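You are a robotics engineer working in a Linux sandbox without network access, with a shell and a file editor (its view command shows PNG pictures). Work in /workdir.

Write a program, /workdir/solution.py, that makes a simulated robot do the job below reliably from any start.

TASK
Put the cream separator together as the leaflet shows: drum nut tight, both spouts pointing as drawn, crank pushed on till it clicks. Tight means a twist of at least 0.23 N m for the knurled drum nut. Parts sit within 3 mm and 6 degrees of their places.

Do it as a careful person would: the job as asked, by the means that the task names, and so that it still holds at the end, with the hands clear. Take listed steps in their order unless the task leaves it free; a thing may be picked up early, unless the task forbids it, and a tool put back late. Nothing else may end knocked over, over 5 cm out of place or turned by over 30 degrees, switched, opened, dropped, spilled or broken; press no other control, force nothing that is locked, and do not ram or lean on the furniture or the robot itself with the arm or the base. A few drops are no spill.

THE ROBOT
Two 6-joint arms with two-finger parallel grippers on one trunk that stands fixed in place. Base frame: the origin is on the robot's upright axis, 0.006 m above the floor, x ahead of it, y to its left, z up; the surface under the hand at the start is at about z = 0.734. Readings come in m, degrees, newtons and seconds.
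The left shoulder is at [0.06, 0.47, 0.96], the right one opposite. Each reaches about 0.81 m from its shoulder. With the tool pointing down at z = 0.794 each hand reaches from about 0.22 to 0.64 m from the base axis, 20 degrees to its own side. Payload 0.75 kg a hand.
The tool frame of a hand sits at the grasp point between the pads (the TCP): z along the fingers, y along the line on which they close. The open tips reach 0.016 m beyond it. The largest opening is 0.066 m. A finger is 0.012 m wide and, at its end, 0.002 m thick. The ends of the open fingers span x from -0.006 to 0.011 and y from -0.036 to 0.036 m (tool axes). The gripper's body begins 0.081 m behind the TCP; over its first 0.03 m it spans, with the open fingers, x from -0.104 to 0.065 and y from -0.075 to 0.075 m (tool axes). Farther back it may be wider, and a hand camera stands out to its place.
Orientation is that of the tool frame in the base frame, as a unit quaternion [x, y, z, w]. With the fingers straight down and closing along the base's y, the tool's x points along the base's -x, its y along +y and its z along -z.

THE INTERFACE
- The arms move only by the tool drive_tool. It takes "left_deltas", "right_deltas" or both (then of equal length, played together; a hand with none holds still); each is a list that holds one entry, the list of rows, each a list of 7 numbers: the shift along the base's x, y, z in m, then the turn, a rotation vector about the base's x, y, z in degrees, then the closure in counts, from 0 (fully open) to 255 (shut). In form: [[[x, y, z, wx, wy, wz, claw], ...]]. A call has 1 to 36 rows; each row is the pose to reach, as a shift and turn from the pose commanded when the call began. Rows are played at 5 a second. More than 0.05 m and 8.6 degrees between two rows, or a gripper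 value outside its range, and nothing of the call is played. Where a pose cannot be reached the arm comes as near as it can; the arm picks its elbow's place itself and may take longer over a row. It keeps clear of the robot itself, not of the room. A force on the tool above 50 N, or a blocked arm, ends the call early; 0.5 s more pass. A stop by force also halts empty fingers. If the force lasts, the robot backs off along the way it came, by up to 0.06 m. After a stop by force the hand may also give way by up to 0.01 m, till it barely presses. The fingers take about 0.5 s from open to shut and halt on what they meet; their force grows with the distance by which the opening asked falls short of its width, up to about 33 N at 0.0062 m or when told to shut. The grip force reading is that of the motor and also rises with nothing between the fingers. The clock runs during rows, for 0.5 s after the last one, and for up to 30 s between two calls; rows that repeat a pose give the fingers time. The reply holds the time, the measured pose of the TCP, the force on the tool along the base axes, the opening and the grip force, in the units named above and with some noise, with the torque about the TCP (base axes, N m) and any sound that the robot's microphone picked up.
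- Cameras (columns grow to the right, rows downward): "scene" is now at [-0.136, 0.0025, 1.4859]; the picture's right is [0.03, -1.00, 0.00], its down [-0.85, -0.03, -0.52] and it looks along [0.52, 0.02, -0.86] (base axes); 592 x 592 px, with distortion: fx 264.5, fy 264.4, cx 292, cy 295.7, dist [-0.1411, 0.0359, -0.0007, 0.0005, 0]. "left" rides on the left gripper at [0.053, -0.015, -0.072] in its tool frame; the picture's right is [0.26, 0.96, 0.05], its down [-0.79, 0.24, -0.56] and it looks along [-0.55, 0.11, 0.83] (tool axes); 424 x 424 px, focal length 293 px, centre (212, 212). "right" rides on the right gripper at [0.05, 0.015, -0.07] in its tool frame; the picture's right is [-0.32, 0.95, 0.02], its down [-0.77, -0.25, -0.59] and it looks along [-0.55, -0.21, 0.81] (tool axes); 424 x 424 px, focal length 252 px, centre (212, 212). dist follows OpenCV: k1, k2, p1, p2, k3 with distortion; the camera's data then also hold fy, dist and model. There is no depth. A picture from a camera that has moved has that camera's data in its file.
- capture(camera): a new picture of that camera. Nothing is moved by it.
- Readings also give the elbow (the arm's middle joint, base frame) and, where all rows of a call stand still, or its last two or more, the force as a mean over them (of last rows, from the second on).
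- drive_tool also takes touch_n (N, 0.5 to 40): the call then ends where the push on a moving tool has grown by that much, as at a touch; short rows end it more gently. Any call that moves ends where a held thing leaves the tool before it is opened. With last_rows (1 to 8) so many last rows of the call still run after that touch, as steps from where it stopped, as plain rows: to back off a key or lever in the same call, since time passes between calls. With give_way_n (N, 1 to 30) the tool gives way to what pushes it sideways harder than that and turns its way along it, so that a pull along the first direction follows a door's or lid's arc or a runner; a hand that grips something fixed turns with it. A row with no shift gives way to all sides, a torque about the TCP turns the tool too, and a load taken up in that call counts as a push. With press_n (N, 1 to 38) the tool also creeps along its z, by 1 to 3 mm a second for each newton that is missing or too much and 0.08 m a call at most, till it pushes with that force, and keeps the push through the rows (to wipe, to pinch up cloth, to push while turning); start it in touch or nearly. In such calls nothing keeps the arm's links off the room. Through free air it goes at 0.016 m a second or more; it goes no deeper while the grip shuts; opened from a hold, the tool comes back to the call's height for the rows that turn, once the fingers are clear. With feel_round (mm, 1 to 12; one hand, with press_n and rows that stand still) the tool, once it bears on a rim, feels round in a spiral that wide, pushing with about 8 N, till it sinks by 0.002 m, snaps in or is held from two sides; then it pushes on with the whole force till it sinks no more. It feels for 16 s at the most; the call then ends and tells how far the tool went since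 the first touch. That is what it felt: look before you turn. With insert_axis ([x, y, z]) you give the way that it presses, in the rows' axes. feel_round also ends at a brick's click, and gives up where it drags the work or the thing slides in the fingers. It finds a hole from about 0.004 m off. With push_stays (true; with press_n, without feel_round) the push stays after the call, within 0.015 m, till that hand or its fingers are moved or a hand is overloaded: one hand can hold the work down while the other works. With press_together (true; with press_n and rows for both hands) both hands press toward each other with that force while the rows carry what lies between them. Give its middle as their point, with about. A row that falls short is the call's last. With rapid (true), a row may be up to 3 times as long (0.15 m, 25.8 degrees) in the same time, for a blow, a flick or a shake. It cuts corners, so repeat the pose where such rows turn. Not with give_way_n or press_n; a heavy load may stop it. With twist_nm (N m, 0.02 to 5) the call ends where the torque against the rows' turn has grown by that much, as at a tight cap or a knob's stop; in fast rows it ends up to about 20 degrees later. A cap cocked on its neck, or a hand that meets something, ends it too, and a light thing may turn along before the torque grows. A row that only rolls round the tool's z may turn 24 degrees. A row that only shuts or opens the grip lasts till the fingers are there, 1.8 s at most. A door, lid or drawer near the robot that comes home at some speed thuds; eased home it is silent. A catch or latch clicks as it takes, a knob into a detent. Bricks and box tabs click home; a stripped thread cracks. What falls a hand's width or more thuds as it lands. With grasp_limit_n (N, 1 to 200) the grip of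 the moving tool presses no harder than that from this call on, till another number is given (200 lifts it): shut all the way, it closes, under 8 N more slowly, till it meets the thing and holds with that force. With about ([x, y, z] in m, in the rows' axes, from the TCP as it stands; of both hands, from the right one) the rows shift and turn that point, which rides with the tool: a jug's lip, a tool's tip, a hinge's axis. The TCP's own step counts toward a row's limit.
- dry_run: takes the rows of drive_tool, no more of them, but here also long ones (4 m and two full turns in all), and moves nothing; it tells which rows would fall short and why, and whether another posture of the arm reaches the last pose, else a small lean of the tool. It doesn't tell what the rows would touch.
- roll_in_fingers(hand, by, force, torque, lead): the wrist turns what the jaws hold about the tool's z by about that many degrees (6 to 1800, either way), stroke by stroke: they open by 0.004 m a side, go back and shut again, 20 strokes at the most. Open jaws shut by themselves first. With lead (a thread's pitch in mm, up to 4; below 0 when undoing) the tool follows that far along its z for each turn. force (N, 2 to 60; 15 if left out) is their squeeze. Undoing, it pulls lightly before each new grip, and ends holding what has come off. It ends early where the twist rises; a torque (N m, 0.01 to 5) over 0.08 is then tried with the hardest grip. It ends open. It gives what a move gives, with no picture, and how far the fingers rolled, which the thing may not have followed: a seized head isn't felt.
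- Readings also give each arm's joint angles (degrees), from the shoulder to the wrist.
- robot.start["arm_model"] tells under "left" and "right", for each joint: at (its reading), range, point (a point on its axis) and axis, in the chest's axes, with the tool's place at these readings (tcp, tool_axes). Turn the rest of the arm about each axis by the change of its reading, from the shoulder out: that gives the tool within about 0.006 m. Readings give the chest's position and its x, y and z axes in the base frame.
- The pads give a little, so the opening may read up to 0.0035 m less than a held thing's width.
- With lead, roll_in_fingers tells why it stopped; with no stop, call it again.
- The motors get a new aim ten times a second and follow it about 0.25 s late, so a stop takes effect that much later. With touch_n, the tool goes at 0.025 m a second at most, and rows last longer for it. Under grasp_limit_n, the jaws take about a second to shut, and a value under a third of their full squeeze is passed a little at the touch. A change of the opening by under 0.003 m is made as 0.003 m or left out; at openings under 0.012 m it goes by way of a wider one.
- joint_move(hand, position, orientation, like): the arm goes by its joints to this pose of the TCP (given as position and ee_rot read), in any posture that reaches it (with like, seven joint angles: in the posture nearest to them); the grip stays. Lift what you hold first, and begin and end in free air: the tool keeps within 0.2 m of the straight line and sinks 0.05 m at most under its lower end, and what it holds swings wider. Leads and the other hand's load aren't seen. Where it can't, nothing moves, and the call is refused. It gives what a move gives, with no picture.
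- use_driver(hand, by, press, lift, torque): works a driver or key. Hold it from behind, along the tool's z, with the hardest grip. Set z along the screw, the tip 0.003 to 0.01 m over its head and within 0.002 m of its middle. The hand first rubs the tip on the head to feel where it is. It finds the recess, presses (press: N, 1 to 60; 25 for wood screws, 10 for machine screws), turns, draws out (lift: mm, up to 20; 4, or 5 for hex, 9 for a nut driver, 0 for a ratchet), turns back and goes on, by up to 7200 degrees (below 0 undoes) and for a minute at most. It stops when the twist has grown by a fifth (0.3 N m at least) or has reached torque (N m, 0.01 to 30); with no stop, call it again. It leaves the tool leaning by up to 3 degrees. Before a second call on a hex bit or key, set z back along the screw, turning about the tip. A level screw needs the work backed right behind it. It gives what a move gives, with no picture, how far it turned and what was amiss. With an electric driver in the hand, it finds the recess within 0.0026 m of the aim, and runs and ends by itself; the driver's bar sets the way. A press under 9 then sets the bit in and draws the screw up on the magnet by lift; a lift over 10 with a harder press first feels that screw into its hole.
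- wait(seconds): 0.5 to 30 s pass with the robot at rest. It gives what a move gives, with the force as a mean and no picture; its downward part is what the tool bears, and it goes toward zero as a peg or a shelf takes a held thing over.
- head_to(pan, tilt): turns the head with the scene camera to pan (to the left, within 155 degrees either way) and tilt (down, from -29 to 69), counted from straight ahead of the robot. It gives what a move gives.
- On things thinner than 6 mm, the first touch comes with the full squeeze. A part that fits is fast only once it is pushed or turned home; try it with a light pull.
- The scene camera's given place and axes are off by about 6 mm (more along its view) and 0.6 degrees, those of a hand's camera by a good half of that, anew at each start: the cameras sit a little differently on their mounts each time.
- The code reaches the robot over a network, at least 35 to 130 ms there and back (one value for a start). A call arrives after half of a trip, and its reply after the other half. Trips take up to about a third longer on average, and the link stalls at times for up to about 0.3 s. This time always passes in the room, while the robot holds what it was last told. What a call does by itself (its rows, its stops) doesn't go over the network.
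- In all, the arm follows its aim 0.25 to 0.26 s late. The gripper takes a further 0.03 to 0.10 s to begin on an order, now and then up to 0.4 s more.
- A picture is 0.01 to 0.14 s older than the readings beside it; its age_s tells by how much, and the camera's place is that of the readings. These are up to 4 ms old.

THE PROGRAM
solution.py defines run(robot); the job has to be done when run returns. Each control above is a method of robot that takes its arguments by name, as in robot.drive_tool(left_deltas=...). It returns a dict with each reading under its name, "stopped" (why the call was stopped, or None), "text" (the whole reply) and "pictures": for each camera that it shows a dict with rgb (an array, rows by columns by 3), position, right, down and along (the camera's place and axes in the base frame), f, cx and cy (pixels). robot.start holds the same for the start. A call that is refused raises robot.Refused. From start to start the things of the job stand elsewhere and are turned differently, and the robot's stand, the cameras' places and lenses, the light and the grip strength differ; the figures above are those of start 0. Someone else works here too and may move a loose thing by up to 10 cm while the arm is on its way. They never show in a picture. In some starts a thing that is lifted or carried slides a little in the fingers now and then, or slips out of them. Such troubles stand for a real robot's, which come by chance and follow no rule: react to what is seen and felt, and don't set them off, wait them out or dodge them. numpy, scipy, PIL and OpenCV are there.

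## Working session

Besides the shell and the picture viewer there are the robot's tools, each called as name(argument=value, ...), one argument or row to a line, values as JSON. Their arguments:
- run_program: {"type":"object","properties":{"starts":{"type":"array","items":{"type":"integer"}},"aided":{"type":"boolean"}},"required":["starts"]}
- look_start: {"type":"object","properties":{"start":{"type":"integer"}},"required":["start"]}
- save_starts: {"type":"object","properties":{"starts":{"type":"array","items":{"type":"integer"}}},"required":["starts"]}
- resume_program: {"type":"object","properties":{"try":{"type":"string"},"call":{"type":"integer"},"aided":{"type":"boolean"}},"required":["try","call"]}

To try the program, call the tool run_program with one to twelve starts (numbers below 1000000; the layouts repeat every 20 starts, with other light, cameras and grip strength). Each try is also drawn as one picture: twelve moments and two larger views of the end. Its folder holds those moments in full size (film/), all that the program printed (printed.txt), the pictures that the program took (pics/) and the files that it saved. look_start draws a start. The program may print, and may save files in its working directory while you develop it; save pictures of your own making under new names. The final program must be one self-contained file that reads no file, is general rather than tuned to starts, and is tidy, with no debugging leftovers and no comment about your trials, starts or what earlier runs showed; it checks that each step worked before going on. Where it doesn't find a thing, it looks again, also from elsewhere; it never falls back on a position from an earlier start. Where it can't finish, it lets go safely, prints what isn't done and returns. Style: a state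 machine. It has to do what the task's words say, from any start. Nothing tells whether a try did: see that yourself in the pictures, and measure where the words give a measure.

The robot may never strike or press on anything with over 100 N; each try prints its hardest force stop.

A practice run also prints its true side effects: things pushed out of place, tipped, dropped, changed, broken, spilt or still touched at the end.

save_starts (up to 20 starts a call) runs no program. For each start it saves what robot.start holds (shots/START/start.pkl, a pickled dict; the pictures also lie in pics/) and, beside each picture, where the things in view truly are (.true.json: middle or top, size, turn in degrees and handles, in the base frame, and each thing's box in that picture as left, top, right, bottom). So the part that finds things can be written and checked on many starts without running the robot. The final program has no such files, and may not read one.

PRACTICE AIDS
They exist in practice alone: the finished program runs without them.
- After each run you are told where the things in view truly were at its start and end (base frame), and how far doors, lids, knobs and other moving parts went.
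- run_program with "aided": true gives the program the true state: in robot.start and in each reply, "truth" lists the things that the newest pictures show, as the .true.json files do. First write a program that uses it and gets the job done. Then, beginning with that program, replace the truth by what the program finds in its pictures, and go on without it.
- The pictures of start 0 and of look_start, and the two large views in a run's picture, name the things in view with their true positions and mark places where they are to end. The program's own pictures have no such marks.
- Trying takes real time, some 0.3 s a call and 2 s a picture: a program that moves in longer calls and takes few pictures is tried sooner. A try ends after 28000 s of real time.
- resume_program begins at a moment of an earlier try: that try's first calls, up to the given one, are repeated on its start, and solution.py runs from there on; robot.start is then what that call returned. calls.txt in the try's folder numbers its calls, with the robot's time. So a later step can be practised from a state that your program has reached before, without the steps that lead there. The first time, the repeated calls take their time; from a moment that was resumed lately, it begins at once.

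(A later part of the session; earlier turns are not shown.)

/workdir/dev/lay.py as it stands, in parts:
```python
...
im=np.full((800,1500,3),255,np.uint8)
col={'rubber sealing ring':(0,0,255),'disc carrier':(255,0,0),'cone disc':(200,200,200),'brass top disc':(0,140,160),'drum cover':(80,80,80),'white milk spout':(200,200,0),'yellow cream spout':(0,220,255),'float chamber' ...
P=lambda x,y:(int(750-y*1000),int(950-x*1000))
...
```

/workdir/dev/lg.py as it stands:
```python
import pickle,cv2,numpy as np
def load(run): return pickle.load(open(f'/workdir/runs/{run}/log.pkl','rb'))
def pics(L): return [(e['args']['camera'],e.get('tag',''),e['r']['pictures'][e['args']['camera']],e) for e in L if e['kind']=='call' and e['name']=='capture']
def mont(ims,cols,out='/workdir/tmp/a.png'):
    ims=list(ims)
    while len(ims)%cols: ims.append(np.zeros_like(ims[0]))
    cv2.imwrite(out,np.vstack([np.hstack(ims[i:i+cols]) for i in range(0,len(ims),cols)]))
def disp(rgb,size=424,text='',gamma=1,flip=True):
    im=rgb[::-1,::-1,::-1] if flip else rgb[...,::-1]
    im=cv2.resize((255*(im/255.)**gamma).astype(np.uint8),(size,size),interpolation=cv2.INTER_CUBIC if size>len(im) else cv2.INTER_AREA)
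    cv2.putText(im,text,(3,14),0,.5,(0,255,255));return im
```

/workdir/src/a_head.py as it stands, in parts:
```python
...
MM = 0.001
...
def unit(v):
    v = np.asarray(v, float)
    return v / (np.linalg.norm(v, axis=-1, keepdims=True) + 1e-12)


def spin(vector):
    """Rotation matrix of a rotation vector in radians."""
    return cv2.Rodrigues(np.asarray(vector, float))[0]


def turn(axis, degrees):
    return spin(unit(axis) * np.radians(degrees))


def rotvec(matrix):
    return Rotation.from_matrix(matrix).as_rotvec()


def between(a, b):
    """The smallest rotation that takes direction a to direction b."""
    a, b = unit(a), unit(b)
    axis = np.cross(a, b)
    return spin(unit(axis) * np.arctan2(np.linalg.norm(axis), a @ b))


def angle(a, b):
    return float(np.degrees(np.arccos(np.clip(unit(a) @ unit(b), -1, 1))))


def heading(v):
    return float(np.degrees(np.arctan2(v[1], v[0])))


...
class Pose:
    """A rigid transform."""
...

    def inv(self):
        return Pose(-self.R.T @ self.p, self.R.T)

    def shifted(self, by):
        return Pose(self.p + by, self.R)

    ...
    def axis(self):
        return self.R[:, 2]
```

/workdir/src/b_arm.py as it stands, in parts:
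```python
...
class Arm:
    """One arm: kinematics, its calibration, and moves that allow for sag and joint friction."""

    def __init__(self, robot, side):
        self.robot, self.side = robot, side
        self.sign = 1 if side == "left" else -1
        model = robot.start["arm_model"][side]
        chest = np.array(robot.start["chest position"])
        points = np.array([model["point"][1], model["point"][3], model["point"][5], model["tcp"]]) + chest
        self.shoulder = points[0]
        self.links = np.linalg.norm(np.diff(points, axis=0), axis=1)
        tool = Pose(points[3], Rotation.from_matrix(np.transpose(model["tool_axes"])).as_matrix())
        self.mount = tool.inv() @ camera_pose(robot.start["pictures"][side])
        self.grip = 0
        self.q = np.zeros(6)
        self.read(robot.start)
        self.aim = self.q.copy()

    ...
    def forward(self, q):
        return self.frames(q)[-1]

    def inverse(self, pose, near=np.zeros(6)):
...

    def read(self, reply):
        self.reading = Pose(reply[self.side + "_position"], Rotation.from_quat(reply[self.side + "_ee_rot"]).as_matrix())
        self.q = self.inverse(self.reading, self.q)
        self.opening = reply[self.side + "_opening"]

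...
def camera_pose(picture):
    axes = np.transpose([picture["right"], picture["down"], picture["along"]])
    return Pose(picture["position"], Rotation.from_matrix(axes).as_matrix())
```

View /workdir/tmp/a.png

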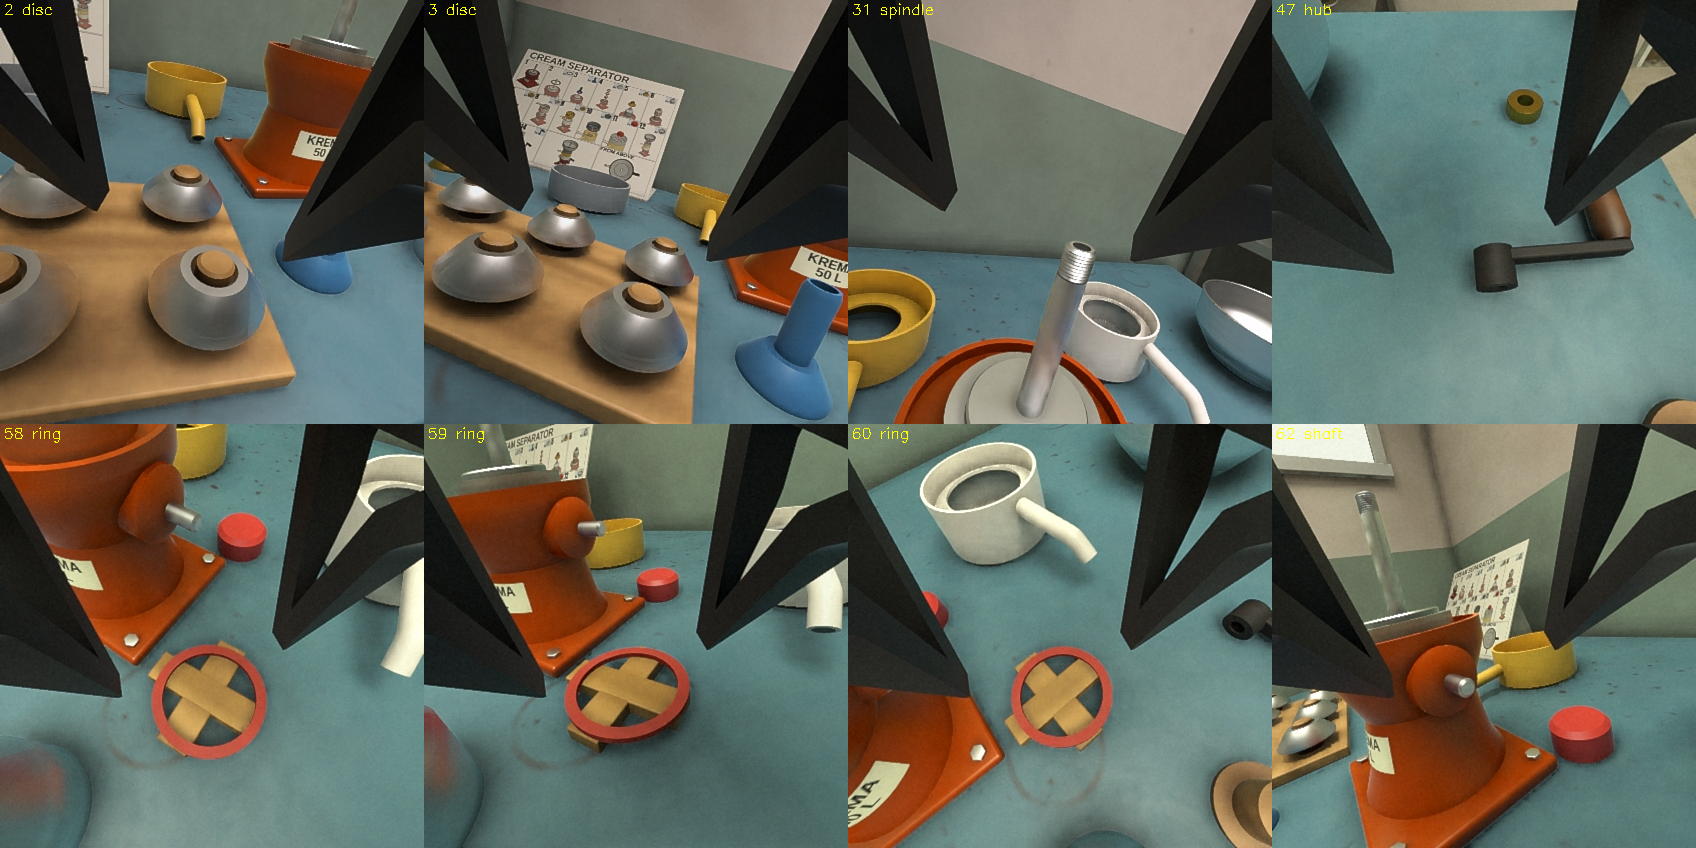

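```bash
cd /workdir; cat > src/c_shapes.py <<'E'


# ---------------------------------------------------------------- shapes

class Lathe:
    """A solid of revolution. The profile is (radius, height) in mm, counter-clockwise round the material;
    the corners listed in smooth show no edge of their own."""

    def __init__(self, profile, smooth=(), origin=(0, 0, 0), axis=Z):
        self.frame = Pose(np.array(origin) * MM, between(Z, axis))
        self.corner = np.array(profile) * MM
        self.side = np.roll(self.corner, -1, axis=0) - self.corner
        self.normal = unit(self.side[:, ::-1] * [1, -1])
        self.smooth = np.isin(np.arange(len(profile)), smooth)
        middle = (self.corner[:, 1].min() + self.corner[:, 1].max()) / 2
        self.centre = self.frame(Z * middle)
        self.radius = np.linalg.norm(self.corner - [0, middle], axis=1).max()

    def outline(self, eye, step):
        """Points on the edges and contours that face the eye, and their tangents."""
        e = self.frame.local(eye)
        (r, z), n = self.corner.T, self.normal
        away, bearing = np.hypot(e[0], e[1]) + 1e-9, np.arctan2(e[1], e[0])
        level = n[:, 0] * r + n[:, 1] * (z - e[2])
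        i, share = spread(np.where(r > MM, np.clip(2 * np.pi * r / step, 12, 160), 0))
        phase = 2 * np.pi * share
        before, after = (n[k, 0] * away * np.cos(phase) > level[k] for k in (i - 1, i))
        seen = np.where(self.smooth[i], before != after, before | after)
        i, phase = i[seen], phase[seen]
        grazing = level / (n[:, 0] * away + 1e-12)
        j, share = spread(np.where((abs(grazing) < 1) & (r + np.roll(r, -1) > 0),
                                   np.linalg.norm(self.side, axis=1) / step + 0.5, 0))
        flank = self.corner[j] + share[:, None] * self.side[j]
        rz = np.vstack([self.corner[i], flank, flank])
        phase = bearing + np.concatenate([phase, np.arccos(grazing[j]), -np.arccos(grazing[j])])
        cos, sin = np.cos(phase), np.sin(phase)
        slope = np.vstack([np.zeros((len(i), 2)), unit(self.side[j]), unit(self.side[j])])
        round_ = np.arange(len(phase)) < len(i)
        tangent = np.c_[slope[:, 0] * cos - round_ * sin, slope[:, 0] * sin + round_ * cos, slope[:, 1]]
        return self.frame(np.c_[rz[:, 0] * cos, rz[:, 0] * sin, rz[:, 1]]), tangent @ self.frame.R.T

    def hides(self, points, eye):
        p, e = self.frame.local(points), self.frame.local(eye)
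        u, far = unit(e - p), np.linalg.norm(e - p, axis=1)[:, None]
        rise = np.where(abs(self.side[:, 1]) < 1e-5, 1e-5, self.side[:, 1])
        above = p[:, 2:] - self.corner[:, 1]
        r0, r1 = self.corner[:, 0] + self.side[:, 0] / rise * above, self.side[:, 0] / rise * u[:, 2:]
        a = (u[:, :2] ** 2).sum(1)[:, None] - r1 ** 2 + 1e-15
        b = (u[:, :2] * p[:, :2]).sum(1)[:, None] - r0 * r1
        square = b * b - a * ((p[:, :2] ** 2).sum(1)[:, None] - r0 ** 2)
        t = (np.sqrt(np.maximum(square, 0)) * np.array([1, -1])[:, None, None] - b) / a
        share = (above + t * u[:, 2:]) / rise
        return ((square > 0) & (t > 1.2 * MM) & (t < far) & (share >= 0) & (share <= 1)).any((0, 2))

    def distance(self, points):
        p = self.frame.local(points)
        d = np.c_[np.hypot(p[:, 0], p[:, 1]), p[:, 2]][:, None] - self.corner
        share = np.clip((d * self.side).sum(2) / (self.side ** 2).sum(1), 0, 1)
        gap = np.linalg.norm(d - share[..., None] * self.side, axis=2).min(1)
        level = d[..., 1] / (self.side[:, 1] + 1e-12)
        inside = ((level >= 0) & (level < 1) & (level * self.side[:, 0] > d[..., 0])).sum(1) % 2
        return np.where(inside, -gap, gap)


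class Box:
    """A block between two corners, in mm."""

    def __init__(self, low, high):
        self.ends = np.array([low, high]) * MM
        self.centre = self.ends.mean(0)
        self.radius = np.linalg.norm(self.ends[1] - self.centre)

    def outline(self, eye, step):
        faces = np.array([eye < self.ends[0], eye > self.ends[1]])
        points, tangents = [np.zeros((0, 3))], [np.zeros((0, 3))]
        for k, u, v in np.ndindex(3, 2, 2):
            i, j = (k + 1) % 3, (k + 2) % 3
            if faces[u, i] or faces[v, j]:
                length = self.ends[1, k] - self.ends[0, k]
                share = spread([length / step + 0.5])[1]
                line = np.zeros((len(share), 3))
                line[:, k], line[:, i], line[:, j] = self.ends[0, k] + share * length, self.ends[u, i], self.ends[v, j]
                points.append(line)
                tangents.append(np.tile(np.eye(3)[k], (len(share), 1)))
        return np.vstack(points), np.vstack(tangents)

    def hides(self, points, eye):
        t = (self.ends[:, None] - points) / (unit(eye - points) + 1e-12)
        enter, leave = t.min(0).max(1), t.max(0).min(1)
        return (leave > enter + 1e-5) & (leave > 1.2 * MM) & (enter < np.linalg.norm(eye - points, axis=1))

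    def distance(self, points):
        d = abs(points - self.centre) - (self.ends[1] - self.centre)
        return np.linalg.norm(np.maximum(d, 0), axis=1) + np.minimum(d.max(1), 0)


def spread(counts):
    """For so many samples on each of several pieces: the piece of each sample and its place (0..1) on it."""
    counts = np.asarray(counts).astype(int)
    piece = np.repeat(np.arange(len(counts)), counts)
    return piece, (np.arange(len(piece)) - (np.cumsum(counts) - counts)[piece] + 0.5) / counts[piece]


def rod(radius, length, origin, axis, smooth=(1,)):
    return Lathe([(0, 0), (radius, 0), (radius, length), (0, length)], smooth, origin, axis)


def spout(height, floor, hole, outlet):
    wall = [(53, 0), (56, 0), (56, 7), (62, 7), (62, height), (57.3, height), (57.3, floor), (hole, floor + 2.6),
            (hole, floor), (53, floor - 2)]
    return [Lathe(wall, (0, 2, 8, 9)), rod(8.5, 64, (61.5, 0, outlet), (1, 0, -0.1), (1, 2)),
            rod(8.4, 25, (124.7, 0, outlet - 5.5), (1, 0, -1))]


# The maker's sizes. A given machine is a few percent larger or smaller throughout: that scale is measured.
SHAPES = {
    "body": [Lathe([(0, 11), (57.9, 11), (50.6, 31.3), (43.2, 63.8), (61, 109), (61, 125.2), (56.9, 125.2),
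                    (56.9, 117.6), (40.3, 117.6), (40.3, 133.4), (31, 133.4), (31, 137.2), (29.9, 138.4),
                    (7, 138.4), (7, 225.3), (6, 226.3), (0, 226.3)], (2, 3, 4, 11, 14)),
             Box((-64, -74, 0), (64, 74, 10)),
             Lathe([(0, 50), (21.2, 50), (21.2, 63.7), (11.9, 70), (5.2, 70), (5.2, 88), (0, 88)], (1, 2, 3),
                   (0, 0, 94.3), -Y)]
            + [rod(5.1, 4, (x, y, 11), Z) for x in (-52.2, 52.2) for y in (-62.1, 62.1)],
    "ring": [Lathe([(31.7, 0), (39, 0), (39, 4), (31.7, 4)])],
    "carrier": [Lathe([(7.3, 0), (29, 0), (16, 18.5), (10.6, 18.5), (10.6, 63), (9.5, 67), (7.3, 67)], (4,))],
    "disc": [Lathe([(15, 16), (28, 0), (29, 0), (29, 2.9), (16.1, 18.7), (11.1, 18.7), (11.1, 16)], (0, 1, 3, 6))],
    "top disc": [Lathe([(15, 16), (28, 0), (29, 0), (29, 3), (16, 18.8), (14.8, 18.8), (14.8, 29.8), (11.2, 29.8),
                        (11.2, 16)], (0, 1, 3, 8))],
    "cover": [Lathe([(32, 0), (38, 0), (38, 40), (18.6, 68.4), (18.6, 78), (7.2, 78), (7.2, 72), (16, 66), (32, 40)],
                    (0, 2, 3, 6, 7, 8))],
    "nut": [Lathe([(7.2, 0), (15.3, 0), (15.3, 12.9), (7.2, 12.9)])],
    "milk spout": spout(70, 49.1, 40.8, 54.9),
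    "cream spout": spout(56, 24.9, 30, 31.3),
    "chamber": [Lathe([(4.9, 0), (56, 0), (56, 7), (62, 7), (62, 42), (58.2, 42), (58.2, 9.1), (53.9, 9.1), (53.9, 3.5),
                       (29.6, 3.5), (29.6, 10.5), (26.9, 10.5), (26.9, 3), (4.9, 3)], (0, 2))],
    "float": [Lathe([(0, 0), (24, 0), (24, 20.5), (20, 25), (0, 25)])],
    "tank": [Lathe([(7.2, 0), (56, 0), (56, 7), (61.7, 7), (93.9, 44.2), (100, 93), (98.1, 93), (91, 45), (58.1, 9.1),
                    (12, 9.1), (12, 34.7), (7.3, 34.7)], (0, 2, 3, 4, 7))],
    "plug": [Lathe([(0, 0), (5.5, 0), (5.5, 88.2), (12.1, 88.2), (12.1, 105.4), (0, 105.4)])],
    "crank": [Lathe([(0, 20), (6, 20), (6, 0), (11.8, 0), (11.8, 22.9), (0, 22.9)], (1,), axis=-Y),
              Box((10, -21.6, -6.3), (84.7, -14.6, 6.3)),
              Lathe([(0, 22), (8.8, 22), (11.8, 30.4), (11.8, 75.1), (7.9, 82.1), (0, 82.1)], (2, 3), (78.5, 0, 0), -Y)],
    "peg": [rod(8.9, 34.5, (0, 0, 11.2), Z)],
    "board": [Box((-81.7, -170, 0), (81.7, 170, 11.2))],
    "cross": [Box((-44, -11, 0), (44, 11, 11)), Box((-11, -44, 0), (11, 44, 10.9))],
    "stand": [Lathe([(0, 0), (26.1, 0), (26.1, 5.9), (16, 5.9), (16, 36), (6.6, 36), (6.6, 6), (0, 6)])],
}
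RESTS_AT = {"ring": 11, "disc": 24.3, "plug": 6, "crank": 11.8}  # mm over the table, as laid out


class Part:
    """A thing in the room. Its place is "table", "hand" or "machine"."""

    def __init__(self, kind, pose, scale):
        self.kind, self.pose, self.scale = kind, pose, scale
        self.solids = SHAPES[kind]
        self.place = "table"

    def at(self, pose):
        return Part(self.kind, pose, self.scale)

    def point(self, mm):
        return self.pose(np.asarray(mm) * MM * self.scale)

    def local(self, points):
        return self.pose.local(points) / self.scale

    def outline(self, eye, step):
        points, tangents = zip(*(solid.outline(self.local(eye), step) for solid in self.solids))
        return self.pose(np.vstack(points) * self.scale), np.vstack(tangents) @ self.pose.R.T

    def hides(self, points, eye):
        p, e = self.local(points), self.local(eye)
        rays = unit(p - e)
        hidden = np.zeros(len(p), bool)
        for solid in self.solids:
            d = solid.centre - e
            near = ~hidden & (d @ d - (rays @ d) ** 2 < solid.radius ** 2)
            if near.any():
                hidden[near] = solid.hides(p[near], e)
        return hidden

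    def distance(self, points, beyond=0.06):
        """From each point to the surface; far ones are only told as being beyond."""
        p = self.local(points)
        gap = np.full(len(p), beyond)
        for solid in self.solids:
            near = np.linalg.norm(p - solid.centre, axis=1) < solid.radius + beyond
            if near.any():
                gap[near] = np.minimum(gap[near], solid.distance(p[near]) * self.scale)
        return gap
E
python - <<'E'
s=open('src/a_head.py').read()
s=s.replace('''    def inv(self):''','''    def local(self, points):
        return (np.asarray(points, float) - self.p) @ self.R

    def inv(self):''')
open('src/a_head.py','w').write(s)
s=open('src/b_arm.py').read()
s=s.replace('''        self.grip = 0
''','''        self.errors = np.zeros(17)
        self.grip = 0
''')
s=s.replace('''    def read(self, reply):''','''    def base(self):
        return Pose().turned(spin([*self.errors[3:5], 0]), self.shoulder).shifted(self.errors[:3])

    def tool(self, q=None):
        """Where the tool truly is at these joint readings."""
        return self.base() @ self.forward((self.q if q is None else q) + self.errors[5:11])

    def joints(self, pose, near=np.zeros(6)):
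        """The joint readings at which the tool truly has this pose."""
        return self.inverse(self.base().inv() @ pose, near) - self.errors[5:11]

    def eye(self):
        return Pose(self.mount.p + self.errors[11:14], spin(self.errors[14:]) @ self.mount.R)

    def eye_jacobian(self, q):
        """How the camera shifts and turns with each of the errors."""
        frames = self.frames(q + self.errors[5:11])
        tool = frames[-1]
        lens = tool(self.eye().p)
        axes = np.array([X, Y] + [frame.R @ axis for frame, axis in zip(frames, (Z, Y, Y, X, Y, X))])
        pivots = np.array([self.shoulder] * 2 + [frame.p for frame in frames[:6]])
        jacobian = np.zeros((6, 17))
        jacobian[:3, :3], jacobian[:3, 11:14], jacobian[3:, 14:] = np.eye(3), tool.R, tool.R
        jacobian[:, 3:11] = np.hstack([np.cross(axes, lens - pivots), axes]).T
        return jacobian

    def read(self, reply):''')
s=s.replace('''
    def __init__(self, robot, side):''','''
    # Likely size of the errors: shift and tilt of the base, joint offsets, shift and turn of the camera.
    DOUBT = np.r_[[3 * MM] * 3, np.radians([0.25, 0.25, 0.7, 0.7, 0.7, 2.5, 2.5, 2.5]), [2.5 * MM] * 3, np.radians([0.3] * 3)]

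    def __init__(self, robot, side):''')
open('src/b_arm.py','w').write(s)
E
cat > src/d_view.py <<'E'


# ---------------------------------------------------------------- pictures

class View:
    """A picture of a hand camera, with the means to match outlines against it."""

    def __init__(self, arm, picture):
        self.arm, self.opening = arm, arm.opening
        self.rgb, self.focal = picture["rgb"], picture["f"]
        self.centre = np.array([picture["cx"], picture["cy"]]) - 0.5
        self.size = np.array(self.rgb.shape[1::-1])
        self.q = arm.inverse(camera_pose(picture) @ arm.mount.inv(), arm.q)
        self.nudge = np.zeros(6)
        self.locate()
        self.tones = cv2.GaussianBlur(np.sqrt(self.rgb.astype(np.float32) / 255 + 0.02), (0, 0), 0.6)
        self.free = None

    def locate(self):
        pose = self.arm.tool(self.q) @ self.arm.eye()
        self.pose = pose.turned(spin(self.nudge[3:])).shifted(self.nudge[:3])

    def project(self, points):
        c = self.pose.local(points)
        return c[..., :2] / np.maximum(c[..., 2:], 1e-4) * self.focal + self.centre

    def shows(self, pixels):
        """Whether these pixels lie in the picture and beside the fingers."""
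        at = np.clip(np.round(pixels), 0, self.size - 1).astype(int)
        return self.free[at[..., 1], at[..., 0]]

    def outline(self, parts, others=(), spacing=4.0):
        """Visible outline samples of the parts: points, pixels, normals in the picture, and which part."""
        eye = self.pose.p
        pieces = [(np.zeros((0, 3)), np.zeros((0, 3)), np.zeros(0, int))]
        for k, part in enumerate(parts):
            c = self.pose.local(part.pose(part.solids[0].centre))
            if (abs(c[:2]) < c[2] * self.size / 2 / self.focal + 0.2).all():
                points, tangents = part.outline(eye, max(np.linalg.norm(c), 0.08) * spacing / self.focal)
                pieces.append((points, tangents, np.full(len(points), k)))
        points, tangents, owner = (np.concatenate(column) for column in zip(*pieces))
        keep = np.flatnonzero(self.shows(self.project(points)))
        for part in {*parts, *others}:
            keep = keep[~part.hides(points[keep], eye)]
        pixels = self.project(points[keep])
        along = unit(self.project(points[keep] + 1e-4 * tangents[keep]) - pixels)
        return points[keep], pixels, along[:, ::-1] * [1, -1], owner[keep]

    def edges(self, pixels, normals, reach):
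        """The way along each normal to the best edge within reach pixels, and that edge's weight."""
        steps = np.arange(-2 * reach - 2, 2 * reach + 3) / 2
        lines = pixels[:, None] + steps[:, None] * normals[:, None]
        aside = (normals[:, ::-1] * [1.5, -1.5])[:, None]
        tones = sum(sample(self.tones, lines + k * aside, cv2.INTER_CUBIC) for k in (-1, 0, 1)) / 3
        slope, steps = np.linalg.norm(tones[:, 2:] - tones[:, :-2], axis=2), steps[2:-2]
        a, b, c = slope[:, :-2], slope[:, 1:-1], slope[:, 2:]
        merit = np.where((b >= a) & (b > c) & self.shows(lines[:, 2:-2]), b / (b + 0.03), 0)
        merit = merit * np.exp(-0.5 * (steps / (0.6 * reach)) ** 2)
        best = np.arange(len(pixels)), merit.argmax(1)
        a, b, c = a[best], b[best], c[best]
        offset = steps[best[1]] + np.clip(0.25 * (a - c) / np.minimum(a - 2 * b + c, -1e-9), -0.5, 0.5)
        return offset, np.where(merit[best] > 0, np.clip((b - 0.008) / 0.03, 0, 1), 0)

    def grain(self, blur):
        """The direction of the edges at each pixel, as a vector of twice its angle."""
        tones = cv2.GaussianBlur(self.tones, (0, 0), 0.6)
        gx, gy = cv2.Sobel(tones, cv2.CV_32F, 1, 0) / 8, cv2.Sobel(tones, cv2.CV_32F, 0, 1) / 8
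        field = np.dstack([(gx * gx - gy * gy).sum(2), 2 * (gx * gy).sum(2)])
        field *= (self.free / (np.linalg.norm(field, axis=2) + 0.012 ** 2))[..., None]
        return cv2.GaussianBlur(field, (0, 0), blur)

    def pull(self, points, normals):
        """How far each sample moves along its normal, in pixels, per metre that its point moves."""
        c = self.pose.local(points)
        return np.c_[normals, -(normals * c[:, :2]).sum(1) / c[:, 2]] * (self.focal / c[:, 2:]) @ self.pose.R.T


def sample(image, pixels, method=cv2.INTER_LINEAR):
    """The image's values at a two-dimensional array of pixel positions."""
    return cv2.remap(image, np.ascontiguousarray(pixels, np.float32), None, method, borderMode=cv2.BORDER_REPLICATE)


def doubled(normals):
    x, y = normals[..., 0], normals[..., 1]
    return np.stack([x * x - y * y, 2 * x * y], axis=-1)
E
cat > src/e_world.py <<'E'


# ---------------------------------------------------------------- what is known of the room

def doubt(shift_mm, turn_degrees):
    """Standard deviations of a pose; each argument is one number, or one for each axis."""
    return np.r_[np.broadcast_to(shift_mm, 3) * MM, np.radians(np.broadcast_to(turn_degrees, 3))] + 1e-7


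ON_TABLE = doubt((20, 20, 0), (0, 0, 20))
STEADY_CAMERA = doubt(0.3, 0.08)


class World:
    """The parts, their common scale, the table's height and the arms' errors, all fitted to the pictures."""

    def __init__(self, arms):
        self.arms = arms
        self.parts = []
        self.scale, self.table = 1.0, 0.74

    def one(self, kind):
        return next((part for part in self.parts if part.kind == kind), None)

    def laid(self, kind, xy, yaw=0.0):
        height = self.table + RESTS_AT.get(kind, 0) * MM * self.scale
        return Part(kind, Pose([xy[0], xy[1], height], turn(Z, yaw)), self.scale)

    def fit(self, views, loose, reaches, camera=STEADY_CAMERA, fixed=(), calibrate=False):
        """Moves the loose parts ({part: doubt}) and the cameras till the outlines lie on the edges.
        Returns, for each part, how many of its samples are visible and how many of those found an edge."""
        parts = [*loose, *fixed]
        first = [part.pose for part in loose]
        shared = 36 if calibrate else 0
        size = shared + 6 * len(loose)
        sigma = np.concatenate([Arm.DOUBT, Arm.DOUBT, [0.05, 0.02]] * calibrate + [*loose.values(), []])
        for reach in reaches:
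            wanted = np.concatenate([-self.arms[0].errors, -self.arms[1].errors, [0, 0]] * calibrate + [
                np.r_[was.p - part.pose.p, rotvec(was.R @ part.pose.R.T)] for part, was in zip(loose, first)] + [[]])
            terms = [self.terms(view, parts, len(loose), shared, reach) for view in views]
            left = [term[2] for term in terms]
            for _ in range(4):
                normal, right, own = np.diag(sigma ** -2.0), wanted / sigma ** 2, []
                for view, (lens, rest, offset, weight, _), residual in zip(views, terms, left):
                    w = weight / (1 + (residual / (0.3 * reach)) ** 2) ** 2
                    cross = (lens.T * w) @ rest
                    solved = np.linalg.solve((lens.T * w) @ lens + np.diag(camera ** -2.0),
                                             np.c_[lens.T @ (w * offset) - view.nudge / camera ** 2, cross])
                    normal = normal + (rest.T * w) @ rest - cross.T @ solved[:, 1:]
                    right = right + rest.T @ (w * offset) - cross.T @ solved[:, 0]
                    own.append(solved)
                step = np.linalg.solve(normal, right) if size else right
                nudges = [solved[:, 0] - solved[:, 1:] @ step for solved in own]
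                left = [term[2] - term[0] @ nudge - term[1] @ step for term, nudge in zip(terms, nudges)]
            if calibrate:
                self.recalibrate(step[:shared])
            for part, move in zip(loose, step[shared:].reshape(-1, 6)):
                part.pose = part.pose.turned(spin(move[3:])).shifted(move[:3])
            for view, nudge in zip(views, nudges):
                view.nudge = view.nudge + nudge
                view.locate()
        tally = np.zeros((len(parts), 2))
        for view, (_, _, _, weight, owner), residual in zip(views, terms, left):
            found = weight * (abs(residual) < 0.9)
            view.match = found.sum() / (len(found) + 10)
            np.add.at(tally, owner, np.c_[np.ones(len(found)), found])
        return dict(zip(parts, tally))

    def terms(self, view, parts, count, shared, reach):
        """One view's edge offsets, and their derivatives by its camera's pose and by all other unknowns."""
        points, pixels, normals, owner = view.outline(parts, self.parts)
        offset, weight = view.edges(pixels, normals, reach) if len(points) else (np.zeros(0), np.zeros(0))
        pull = view.pull(points, normals)
        lens = -np.c_[pull, np.cross(points - view.pose.p, pull)]
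        rest = np.zeros((len(points), shared + 6 * count))
        origin = np.array([part.pose.p for part in parts])[owner]
        rows = np.flatnonzero(owner < count)
        rest[rows[:, None], shared + 6 * owner[rows, None] + np.arange(6)] = np.c_[pull, np.cross(points - origin, pull)][rows]
        if shared:
            k = 17 * self.arms.index(view.arm)
            rest[:, k:k + 17] = lens @ view.arm.eye_jacobian(view.q)
            rest[:, 34] = (pull * (points - origin * [1, 1, 0] - Z * self.table)).sum(1)
            rest[:, 35] = pull[:, 2]
        return lens, rest, offset, weight, owner

    def recalibrate(self, step):
        for k, arm in enumerate(self.arms):
            arm.errors = arm.errors + step[17 * k:17 * k + 17]
        self.scale *= 1 + step[34]
        for part in self.parts:
            part.scale = self.scale
            part.pose = part.pose.shifted(Z * (step[35] + step[34] * (part.pose.p[2] - self.table)))
        self.table += step[35]

    def find_body(self, views, guess):
        """Calibrates both arms on the bolted body, which the scene camera has placed roughly."""
        body = self.laid("body", guess)
        self.parts = [body]
        body.solids = SHAPES["body"][:1]
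        views = [view for view in views if view.shows(view.project(body.point([(0, 0, 40), (0, 0, 130)]))).all()]
        for width in (44, 14):
            shifts = [self.slide(view, body, width) for view in views]
            self.absorb(views, body, shifts)
        self.fit(views, {body: ON_TABLE}, (6, 5, 4), doubt(0.5, 0.2), calibrate=True)
        body.solids = SHAPES["body"]
        turned = [body.at(Pose(body.pose.p, turn(Z, yaw))) for yaw in np.arange(-45, 45, 1.5)]
        body.pose = turned[np.argmax(self.agreement(views, turned, 1.5))].pose
        self.fit(views, {body: ON_TABLE}, (6, 5, 4, 3, 3, 2, 2), calibrate=True)
        return views

    def slide(self, view, body, width):
        """Where the body's foot and top lie in the picture: its outline is tried at all shifts up to width."""
        _, pixels, normals, _ = view.outline([body], spacing=7)
        field = view.grain(width / 20 + 0.5)
        marks = view.project(body.point([(0, 0, 30), (0, 0, 170)]))
        pivot = marks.mean(0)
        steps = np.linspace(-width, width, 37)
        shifts = np.stack(np.meshgrid(steps, steps), -1).reshape(-1, 1, 2).astype(np.float32)
        best = (-1, marks)
        for zoom in 1 + width / 600 * np.linspace(-1, 1, 5):
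            for cant in width / 12 * np.linspace(-1, 1, 3):
                R = turn(Z, cant)[:2, :2]
                moved = ((pixels - pivot) @ R.T * zoom + pivot).astype(np.float32)
                score = sample(field, moved + shifts).reshape(len(shifts), -1) @ doubled(normals @ R.T).ravel().astype(np.float32)
                if score.max() > best[0]:
                    best = (score.max(), (marks - pivot) @ R.T * zoom + pivot + shifts[score.argmax()])
        return best[1]

    def absorb(self, views, body, marks):
        """Explains where the body's foot and top were seen by the arms' errors and the body's place."""
        sigma = np.r_[Arm.DOUBT, Arm.DOUBT, 0.04, 0.01, 0.02, 0.02]
        for tolerance in (30, 15, 8, 4, 3, 3):
            points = np.repeat(body.point([(0, 0, 30), (0, 0, 170)]), 2, axis=0)
            normal = np.diag(sigma ** -2.0)
            right = -np.r_[self.arms[0].errors, self.arms[1].errors, self.scale - 1, 0, 0, 0] / sigma ** 2
            for view, seen in zip(views, marks):
                pull = view.pull(points, np.tile(np.eye(2), (2, 1)))
                rows, k = np.zeros((4, 38)), 17 * self.arms.index(view.arm)
                rows[:, k:k + 17] = -np.c_[pull, np.cross(points - view.pose.p, pull)] @ view.arm.eye_jacobian(view.q)
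                rows[:, 34:] = np.c_[pull[:, 2] * (points[:, 2] - self.table), pull[:, 2], pull[:, :2]]
                miss = (seen - view.project(points[::2])).ravel()
                weight = 0.25 / (1 + (miss @ miss) / (2 * tolerance ** 2)) ** 2
                normal, right = normal + weight * rows.T @ rows, right + weight * rows.T @ miss
            step = np.linalg.solve(normal, right)
            self.recalibrate(step)
            body.pose = body.pose.shifted([step[36], step[37], 0])
            for view in views:
                view.locate()

    def agreement(self, views, candidates, blur, others=()):
        """For each candidate, how well the pictures' edges run along its outline (0 by chance, 1 at best)."""
        total = np.zeros((len(candidates), 2))
        for view in views:
            field = view.grain(blur)
            for k, part in enumerate(candidates):
                _, pixels, normals, _ = view.outline([part], others, 5)
                if len(pixels):
                    total[k] += (sample(field, pixels[None])[0] * doubled(normals)).sum(), len(pixels)
        return total[:, 0] / (total[:, 1] + 10)
E
cat > dev/off.py <<'E'
import sys,glob,time,json,os
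os.environ['OPENBLAS_NUM_THREADS']='1'
from lg import *
def note(**k): pass
for _f in sorted(glob.glob('/workdir/src/*.py')): exec(compile(open(_f).read(),_f,'exec'))
np.set_printoptions(linewidth=200,suppress=True,precision=2)
NAMES={'rubber sealing ring':'ring','disc carrier':'carrier','cone disc':'disc','brass top disc':'top disc','drum cover':'cover','white milk spout':'milk spout','yellow cream spout':'cream spout','float chamber':'chamber','red float':'float','milk tank':'tank'}
class Stub:
    def __init__(s,st): s.start=st
def survey(run):
    L=load(run);R=Stub(L[0]['r']);arms=[Arm(R,s) for s in('left','right')];views=[];truth={}
    for side,tag,p,e in pics(L):
        for t in e['r'].get('truth',[]): truth[t['name'],tuple(t['centre'])]=t
        if side=='scene': scene=p;continue
        a=arms[side=='right'];a.opening=e['opening'][side];a.q=np.zeros(6);v=View(a,p);v.tag=tag;views.append(v)
    for a in arms:
        vs=[v for v in views if v.arm is a and v.tag!='finger']
        if vs[0].free is not None: continue
        m=np.percentile(np.array([v.rgb.max(2) for v in vs]),75,axis=0)<70
        m=cv2.dilate(m.astype(np.uint8),np.ones((7,7)))==0;m[:3]=m[-3:]=0;m[:,:3]=m[:,-3:]=0
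        for v in vs: v.free=m
    return arms,views,scene,list(truth.values())
def guess(p):
    x,y=np.meshgrid(np.arange(.8,.25,-.004),np.arange(.5,-.5,-.004),indexing='ij')
    W=np.dstack([x,y,x*0+.79]).reshape(-1,3);R=np.array([p['right'],p['down'],p['along']])
    uv=cv2.projectPoints((W-p['position'])@R.T,np.zeros(3),np.zeros(3),np.array([[p['f'],0,p['cx']],[0,p.get('fy',p['f']),p['cy']],[0,0,1]]),np.array(p.get('dist',[0]*5),float))[0].reshape(*x.shape,2).astype(np.float32)
    f=cv2.remap(p['rgb'],uv[...,0],uv[...,1],cv2.INTER_LINEAR).astype(np.float32)
    red=np.clip(((f[...,0]-f[...,1])/(f[...,0]+f[...,1]+10)-.15)/.2,0,1)
    b=cv2.GaussianBlur(red,(0,0),10);i,j=np.unravel_index(b.argmax(),b.shape);return np.array([x[i,j],y[i,j]])
def draw(v,parts,size=424,text='',about=None,half=None,gamma=.8,spacing=5):
    if about is None: c=v.size/2-.5;k=size/v.size[0]
    else: c=v.project(about);k=size/2/(half*v.focal/v.pose.local(about)[2])
    M=np.array([[-k,0,size/2+k*c[0]],[0,-k,size/2+k*c[1]]])
    im=cv2.warpAffine((255*(v.rgb[...,::-1]/255.)**gamma).astype(np.uint8),M,(size,size),flags=cv2.INTER_CUBIC)
    if parts:
      for u in v.outline(parts,spacing=max(2,spacing/k**.5))[1]@M[:,:2].T+M[:,2]: cv2.circle(im,tuple(map(int,np.round(u*16))),12,(0,255,0),-1,cv2.LINE_AA,4)
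    cv2.putText(im,text,(3,14),0,.5,(0,255,255));return im
def fmt(e): return 'shift %s tilt %s q %s eye %s %s'%(e[:3]*1e3,np.degrees(e[3:5]),np.degrees(e[5:11]),e[11:14]*1e3,np.degrees(e[14:]))
E
cd dev; cat > t2.py <<'E'
from off import *
for s in range(10):
    arms,views,scene,truth=survey(f'009_start{s}');views=[v for v in views if v.tag!='finger']
    w=World(arms);g=guess(scene);t=time.time();vs=w.find_body(views,g);b=w.parts[0]
    c=[t for t in truth if t['name']=='disc carrier'][0]
    print(s,'t%.1f'%(time.time()-t),(b.pose.p[:2]-g)*1e3,'yaw %.1f s %.3f/%.3f z %.4f/%.3f'%(heading(b.pose.R[:,0]),w.scale,c['size'][2]/.067,w.table,c['foot_top_z'][0]),' '.join('%d'%(v.match*100) for v in vs))
E
python t2.py
```

```text
0 t5.1 [ 4.41 17.11] yaw -5.9 s 1.056/1.060 z 0.7235/0.734 88 82 91 89 87 86 88 87 87 86 88 83 82 83 82 85
1 t5.3 [-11.05   4.58] yaw 5.1 s 1.023/1.030 z 0.7489/0.750 89 91 88 85 83 83 82 90 89 89 83 86 85 84 82 88
2 t4.9 [16.32  4.39] yaw -13.3 s 0.974/0.985 z 0.7374/0.733 89 85 86 85 92 87 83 86 84 87 87 86 85 84 83 78 85
3 t5.2 [-30.87   9.01] yaw 2.2 s 1.010/1.015 z 0.7450/0.744 89 90 86 89 85 84 83 89 87 86 84 86 85 83 80 87
4 t5.2 [  3.83 -12.09] yaw -13.5 s 0.956/0.955 z 0.7442/0.745 84 84 86 85 85 82 86 86 88 84 86 83 84 77 78 75 82
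5 t5.3 [25.16  4.33] yaw 6.4 s 0.932/0.940 z 0.7428/0.739 91 89 92 83 83 80 85 87 87 82 80 80 73 74 79 67 74 65
6 t5.2 [ 9.68 32.79] yaw 7.4 s 0.973/0.970 z 0.7487/0.746 87 89 86 87 92 89 85 89 91 92 86 86 87 87 89 88 87 85 88 87
7 t5.4 [21.84 12.64] yaw 7.4 s 0.950/0.955 z 0.7423/0.734 83 84 79 86 77 76 73 77 85 75 84 82 85 82 79 81 73 79 82
8 t4.7 [8.48 9.53] yaw -5.2 s 1.041/1.045 z 0.7314/0.735 86 86 90 88 84 84 88 84 88 86 86 85 81 82 79 85
9 t5.0 [20.31 -6.2 ] yaw 0.6 s 0.940/0.940 z 0.7267/0.734 86 89 89 92 87 83 84 88 78 79 74 70 72 76 70 76
```

```bash
cd /workdir; python - <<'E'
s=open('src/d_view.py').read()
s=s.replace('''        tones = cv2.GaussianBlur(self.tones, (0, 0), 0.6)
        gx, gy = cv2.Sobel(tones, cv2.CV_32F, 1, 0) / 8, cv2.Sobel(tones, cv2.CV_32F, 0, 1) / 8
        field = np.dstack([(gx * gx - gy * gy).sum(2), 2 * (gx * gy).sum(2)])
        field *= (self.free / (np.linalg.norm(field, axis=2) + 0.012 ** 2))[..., None]
        return cv2.GaussianBlur(field, (0, 0), blur)
''','''        if self.field is None:
            tones = cv2.GaussianBlur(self.tones, (0, 0), 0.6)
            gx, gy = cv2.Sobel(tones, cv2.CV_32F, 1, 0) / 8, cv2.Sobel(tones, cv2.CV_32F, 0, 1) / 8
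            self.field = np.dstack([(gx * gx - gy * gy).sum(2), 2 * (gx * gy).sum(2)])
            self.field *= (self.free / (np.linalg.norm(self.field, axis=2) + 0.012 ** 2))[..., None]
        return cv2.GaussianBlur(self.field, (0, 0), blur)

    def votes(self, part, places, others):
        """For a round part shifted to each of the places: its outline's agreement, and the share of it in sight."""
        middle = places + part.pose(part.solids[0].centre * part.scale)
        sight = self.pose.p - middle
        seen = np.flatnonzero((np.linalg.norm(sight, axis=1) < 0.6)
                              & (abs(self.project(middle) - self.centre) < self.size / 2).all(1))
        for other in others:
            seen = seen[~other.hides(middle[seen], self.pose.p)]
        dips = np.round(np.degrees(np.arcsin(unit(sight[seen])[:, 2])) / 10) * 10
        field = np.dstack([self.grain(2.0) * self.free[..., None], self.free]).astype(np.float32)
        result = np.zeros((len(places), 2))
        for dip in np.unique(dips):
            group = seen[dips == dip]
            eye = part.pose.p + 0.45 * turn(Y, -dip) @ X
            points, tangents = part.outline(eye, 4 * MM)
            keep = np.flatnonzero(~part.hides(points, eye))
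            keep = keep[np.linspace(0, len(keep) - 1, 40).astype(int)]
            toward = unit(sight[group] * [1, 1, 0])
            basis = self.pose.R.T @ np.stack([toward, np.cross(Z, toward), np.tile(Z, (len(group), 1))], axis=2)
            basis = basis.transpose(1, 0, 2).astype(np.float32)
            c = basis @ (points[keep] - part.pose.p).T.astype(np.float32)
            c += self.pose.local(places[group] + part.pose.p).T[..., None].astype(np.float32)
            t = basis @ tangents[keep].T.astype(np.float32)
            u, v = c[:2] / np.maximum(c[2], 0.01)
            du, dv = t[0] - u * t[2], t[1] - v * t[2]
            found = sample(field, np.dstack([u * self.focal + float(self.centre[0]), v * self.focal + float(self.centre[1])]))
            along = (found[..., 0] * (dv * dv - du * du) - found[..., 1] * 2 * du * dv) / (du * du + dv * dv + 1e-9)
            result[group] = np.c_[along.mean(1), found[..., 2].mean(1)]
        return result
''').replace("self.free = None\n","self.free = None\n        self.field = None\n")
open('src/d_view.py','w').write(s)
E
cd dev; cat > t3.py <<'E'
from off import *
for s in map(int,sys.argv[1:]):
    arms,views,scene,truth=survey(f'009_start{s}');views=[v for v in views if v.tag!='finger']
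    w=World(arms);g=guess(scene);t=time.time();vs=w.find_body(views,g);b=w.parts[0]
    for v in views: v.locate()
    x,y=np.meshgrid(np.arange(.85,.17,-.004),b.pose.p[1]+np.arange(.7,-.65,-.004),indexing='ij');places=np.c_[x.ravel(),y.ravel(),0*x.ravel()];ims=[]
    for kind in ['tank','milk spout','cream spout','chamber','cover','ring','carrier','float','stand','plug','disc','top disc','nut']:
        t=time.time();r=sum(v.votes(w.laid(kind,(0,0)),places,w.parts) for v in views);sc=(r[:,0]/(r[:,1]+.5)).reshape(x.shape).astype(np.float32)
        pk=np.argwhere(sc==cv2.dilate(sc,np.ones((9,9))));pk=pk[np.argsort(-sc[tuple(pk.T)])][:10 if kind=='disc' else 4]
        T=[np.array(t['centre'][:2]) for t in truth if NAMES[t['name']]==kind]
        print(s,kind,'%.1fs'%(time.time()-t),' '.join('%.2f%s'%(sc[i,j],'*' if any(np.hypot(x[i,j]-c[0],y[i,j]-c[1])<(.055 if 'spout' in kind else .015) for c in T) else '(%.2f,%.2f)'%(x[i,j],y[i,j])) for i,j in pk))
        im=cv2.cvtColor(np.clip(sc*700,0,255).astype(np.uint8),8);cv2.putText(im,kind,(3,14),0,.5,(0,255,255));ims.append(im)
    mont(ims,4)
E
python t3.py 0 6
```

```text
0 tank 0.7s 0.38(0.57,-0.44) 0.17(0.75,0.12) 0.16(0.57,0.07) 0.14(0.70,-0.17)
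0 milk spout 0.7s 0.45(0.67,-0.18) 0.39(0.73,0.11) 0.24(0.64,0.33) 0.16(0.85,0.17)
0 cream spout 0.7s 0.45* 0.31(0.68,-0.18) 0.30(0.65,0.33) 0.16(0.44,-0.09)
0 chamber 0.6s 0.42* 0.39(0.76,0.14) 0.31(0.70,-0.18) 0.23(0.43,-0.09)
0 cover 0.6s 0.35* 0.31(0.44,-0.09) 0.24(0.66,0.31) 0.24(0.38,0.52)
0 ring 0.5s 0.59* 0.35(0.76,0.13) 0.35(0.62,-0.03) 0.34(0.66,0.32)
0 carrier 0.6s 0.38* 0.31(0.37,0.42) 0.26(0.39,0.51) 0.26(0.65,0.55)
0 float 0.5s 0.57* 0.40(0.30,-0.13) 0.38(0.65,0.33) 0.35(0.63,0.55)
0 stand 0.5s 0.44(0.64,0.55) 0.40(0.30,-0.13) 0.39(0.61,-0.03) 0.37(0.36,0.13)
0 plug 0.6s 0.28(0.60,0.15) 0.25(0.38,0.42) 0.25(0.80,0.23) 0.21(0.84,0.22)
0 disc 0.5s 0.46* 0.45* 0.44* 0.44* 0.41* 0.39(0.63,0.55) 0.37* 0.37* 0.36(0.60,-0.03) 0.35(0.75,0.12)
0 top disc 0.5s 0.42* 0.38(0.31,-0.39) 0.36(0.36,0.13) 0.33(0.49,0.50)
0 nut 0.5s 0.45(0.31,-0.39) 0.41(0.36,0.43) 0.33(0.49,0.50) 0.32(0.34,0.33)
6 tank 0.7s 0.50(0.59,-0.20) 0.18(0.65,0.28) 0.16(0.52,0.51) 0.16(0.52,0.24)
6 milk spout 0.7s 0.43* 0.33(0.57,0.06) 0.24(0.52,0.52) 0.17(0.62,-0.24)
6 cream spout 0.6s 0.55* 0.31(0.63,0.28) 0.28(0.52,0.52) 0.15(0.33,0.67)
6 chamber 0.5s 0.51(0.59,0.07) 0.49* 0.26(0.64,0.28) 0.22(0.37,-0.10)
6 cover 0.5s 0.42* 0.31(0.57,0.07) 0.24(0.39,-0.09) 0.22(0.33,0.66)
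6 ring 0.5s 0.59* 0.49(0.60,0.07) 0.38(0.23,0.41) 0.38(0.32,0.50)
6 carrier 0.5s 0.43(0.33,0.58) 0.43* 0.40(0.24,0.58) 0.39(0.33,0.67)
6 float 0.5s 0.66* 0.42(0.33,0.58) 0.40(0.33,0.68) 0.39(0.23,0.58)
6 stand 0.5s 0.42(0.31,0.01) 0.42(0.34,0.17) 0.41(0.24,0.41) 0.41(0.33,0.58)
6 plug 0.5s 0.26(0.24,0.59) 0.22(0.31,0.66) 0.22(0.31,0.01) 0.20(0.67,0.47)
6 disc 0.5s 0.53* 0.51* 0.51* 0.50* 0.45(0.59,0.07) 0.45* 0.43* 0.39* 0.39* 0.32(0.29,0.82)
6 top disc 0.5s 0.49(0.33,0.58) 0.49(0.24,0.67) 0.48(0.24,0.58) 0.48(0.33,0.67)
6 nut 0.5s 0.51(0.50,0.12) 0.42(0.24,0.58) 0.39(0.33,0.67) 0.37(0.33,0.58)
```

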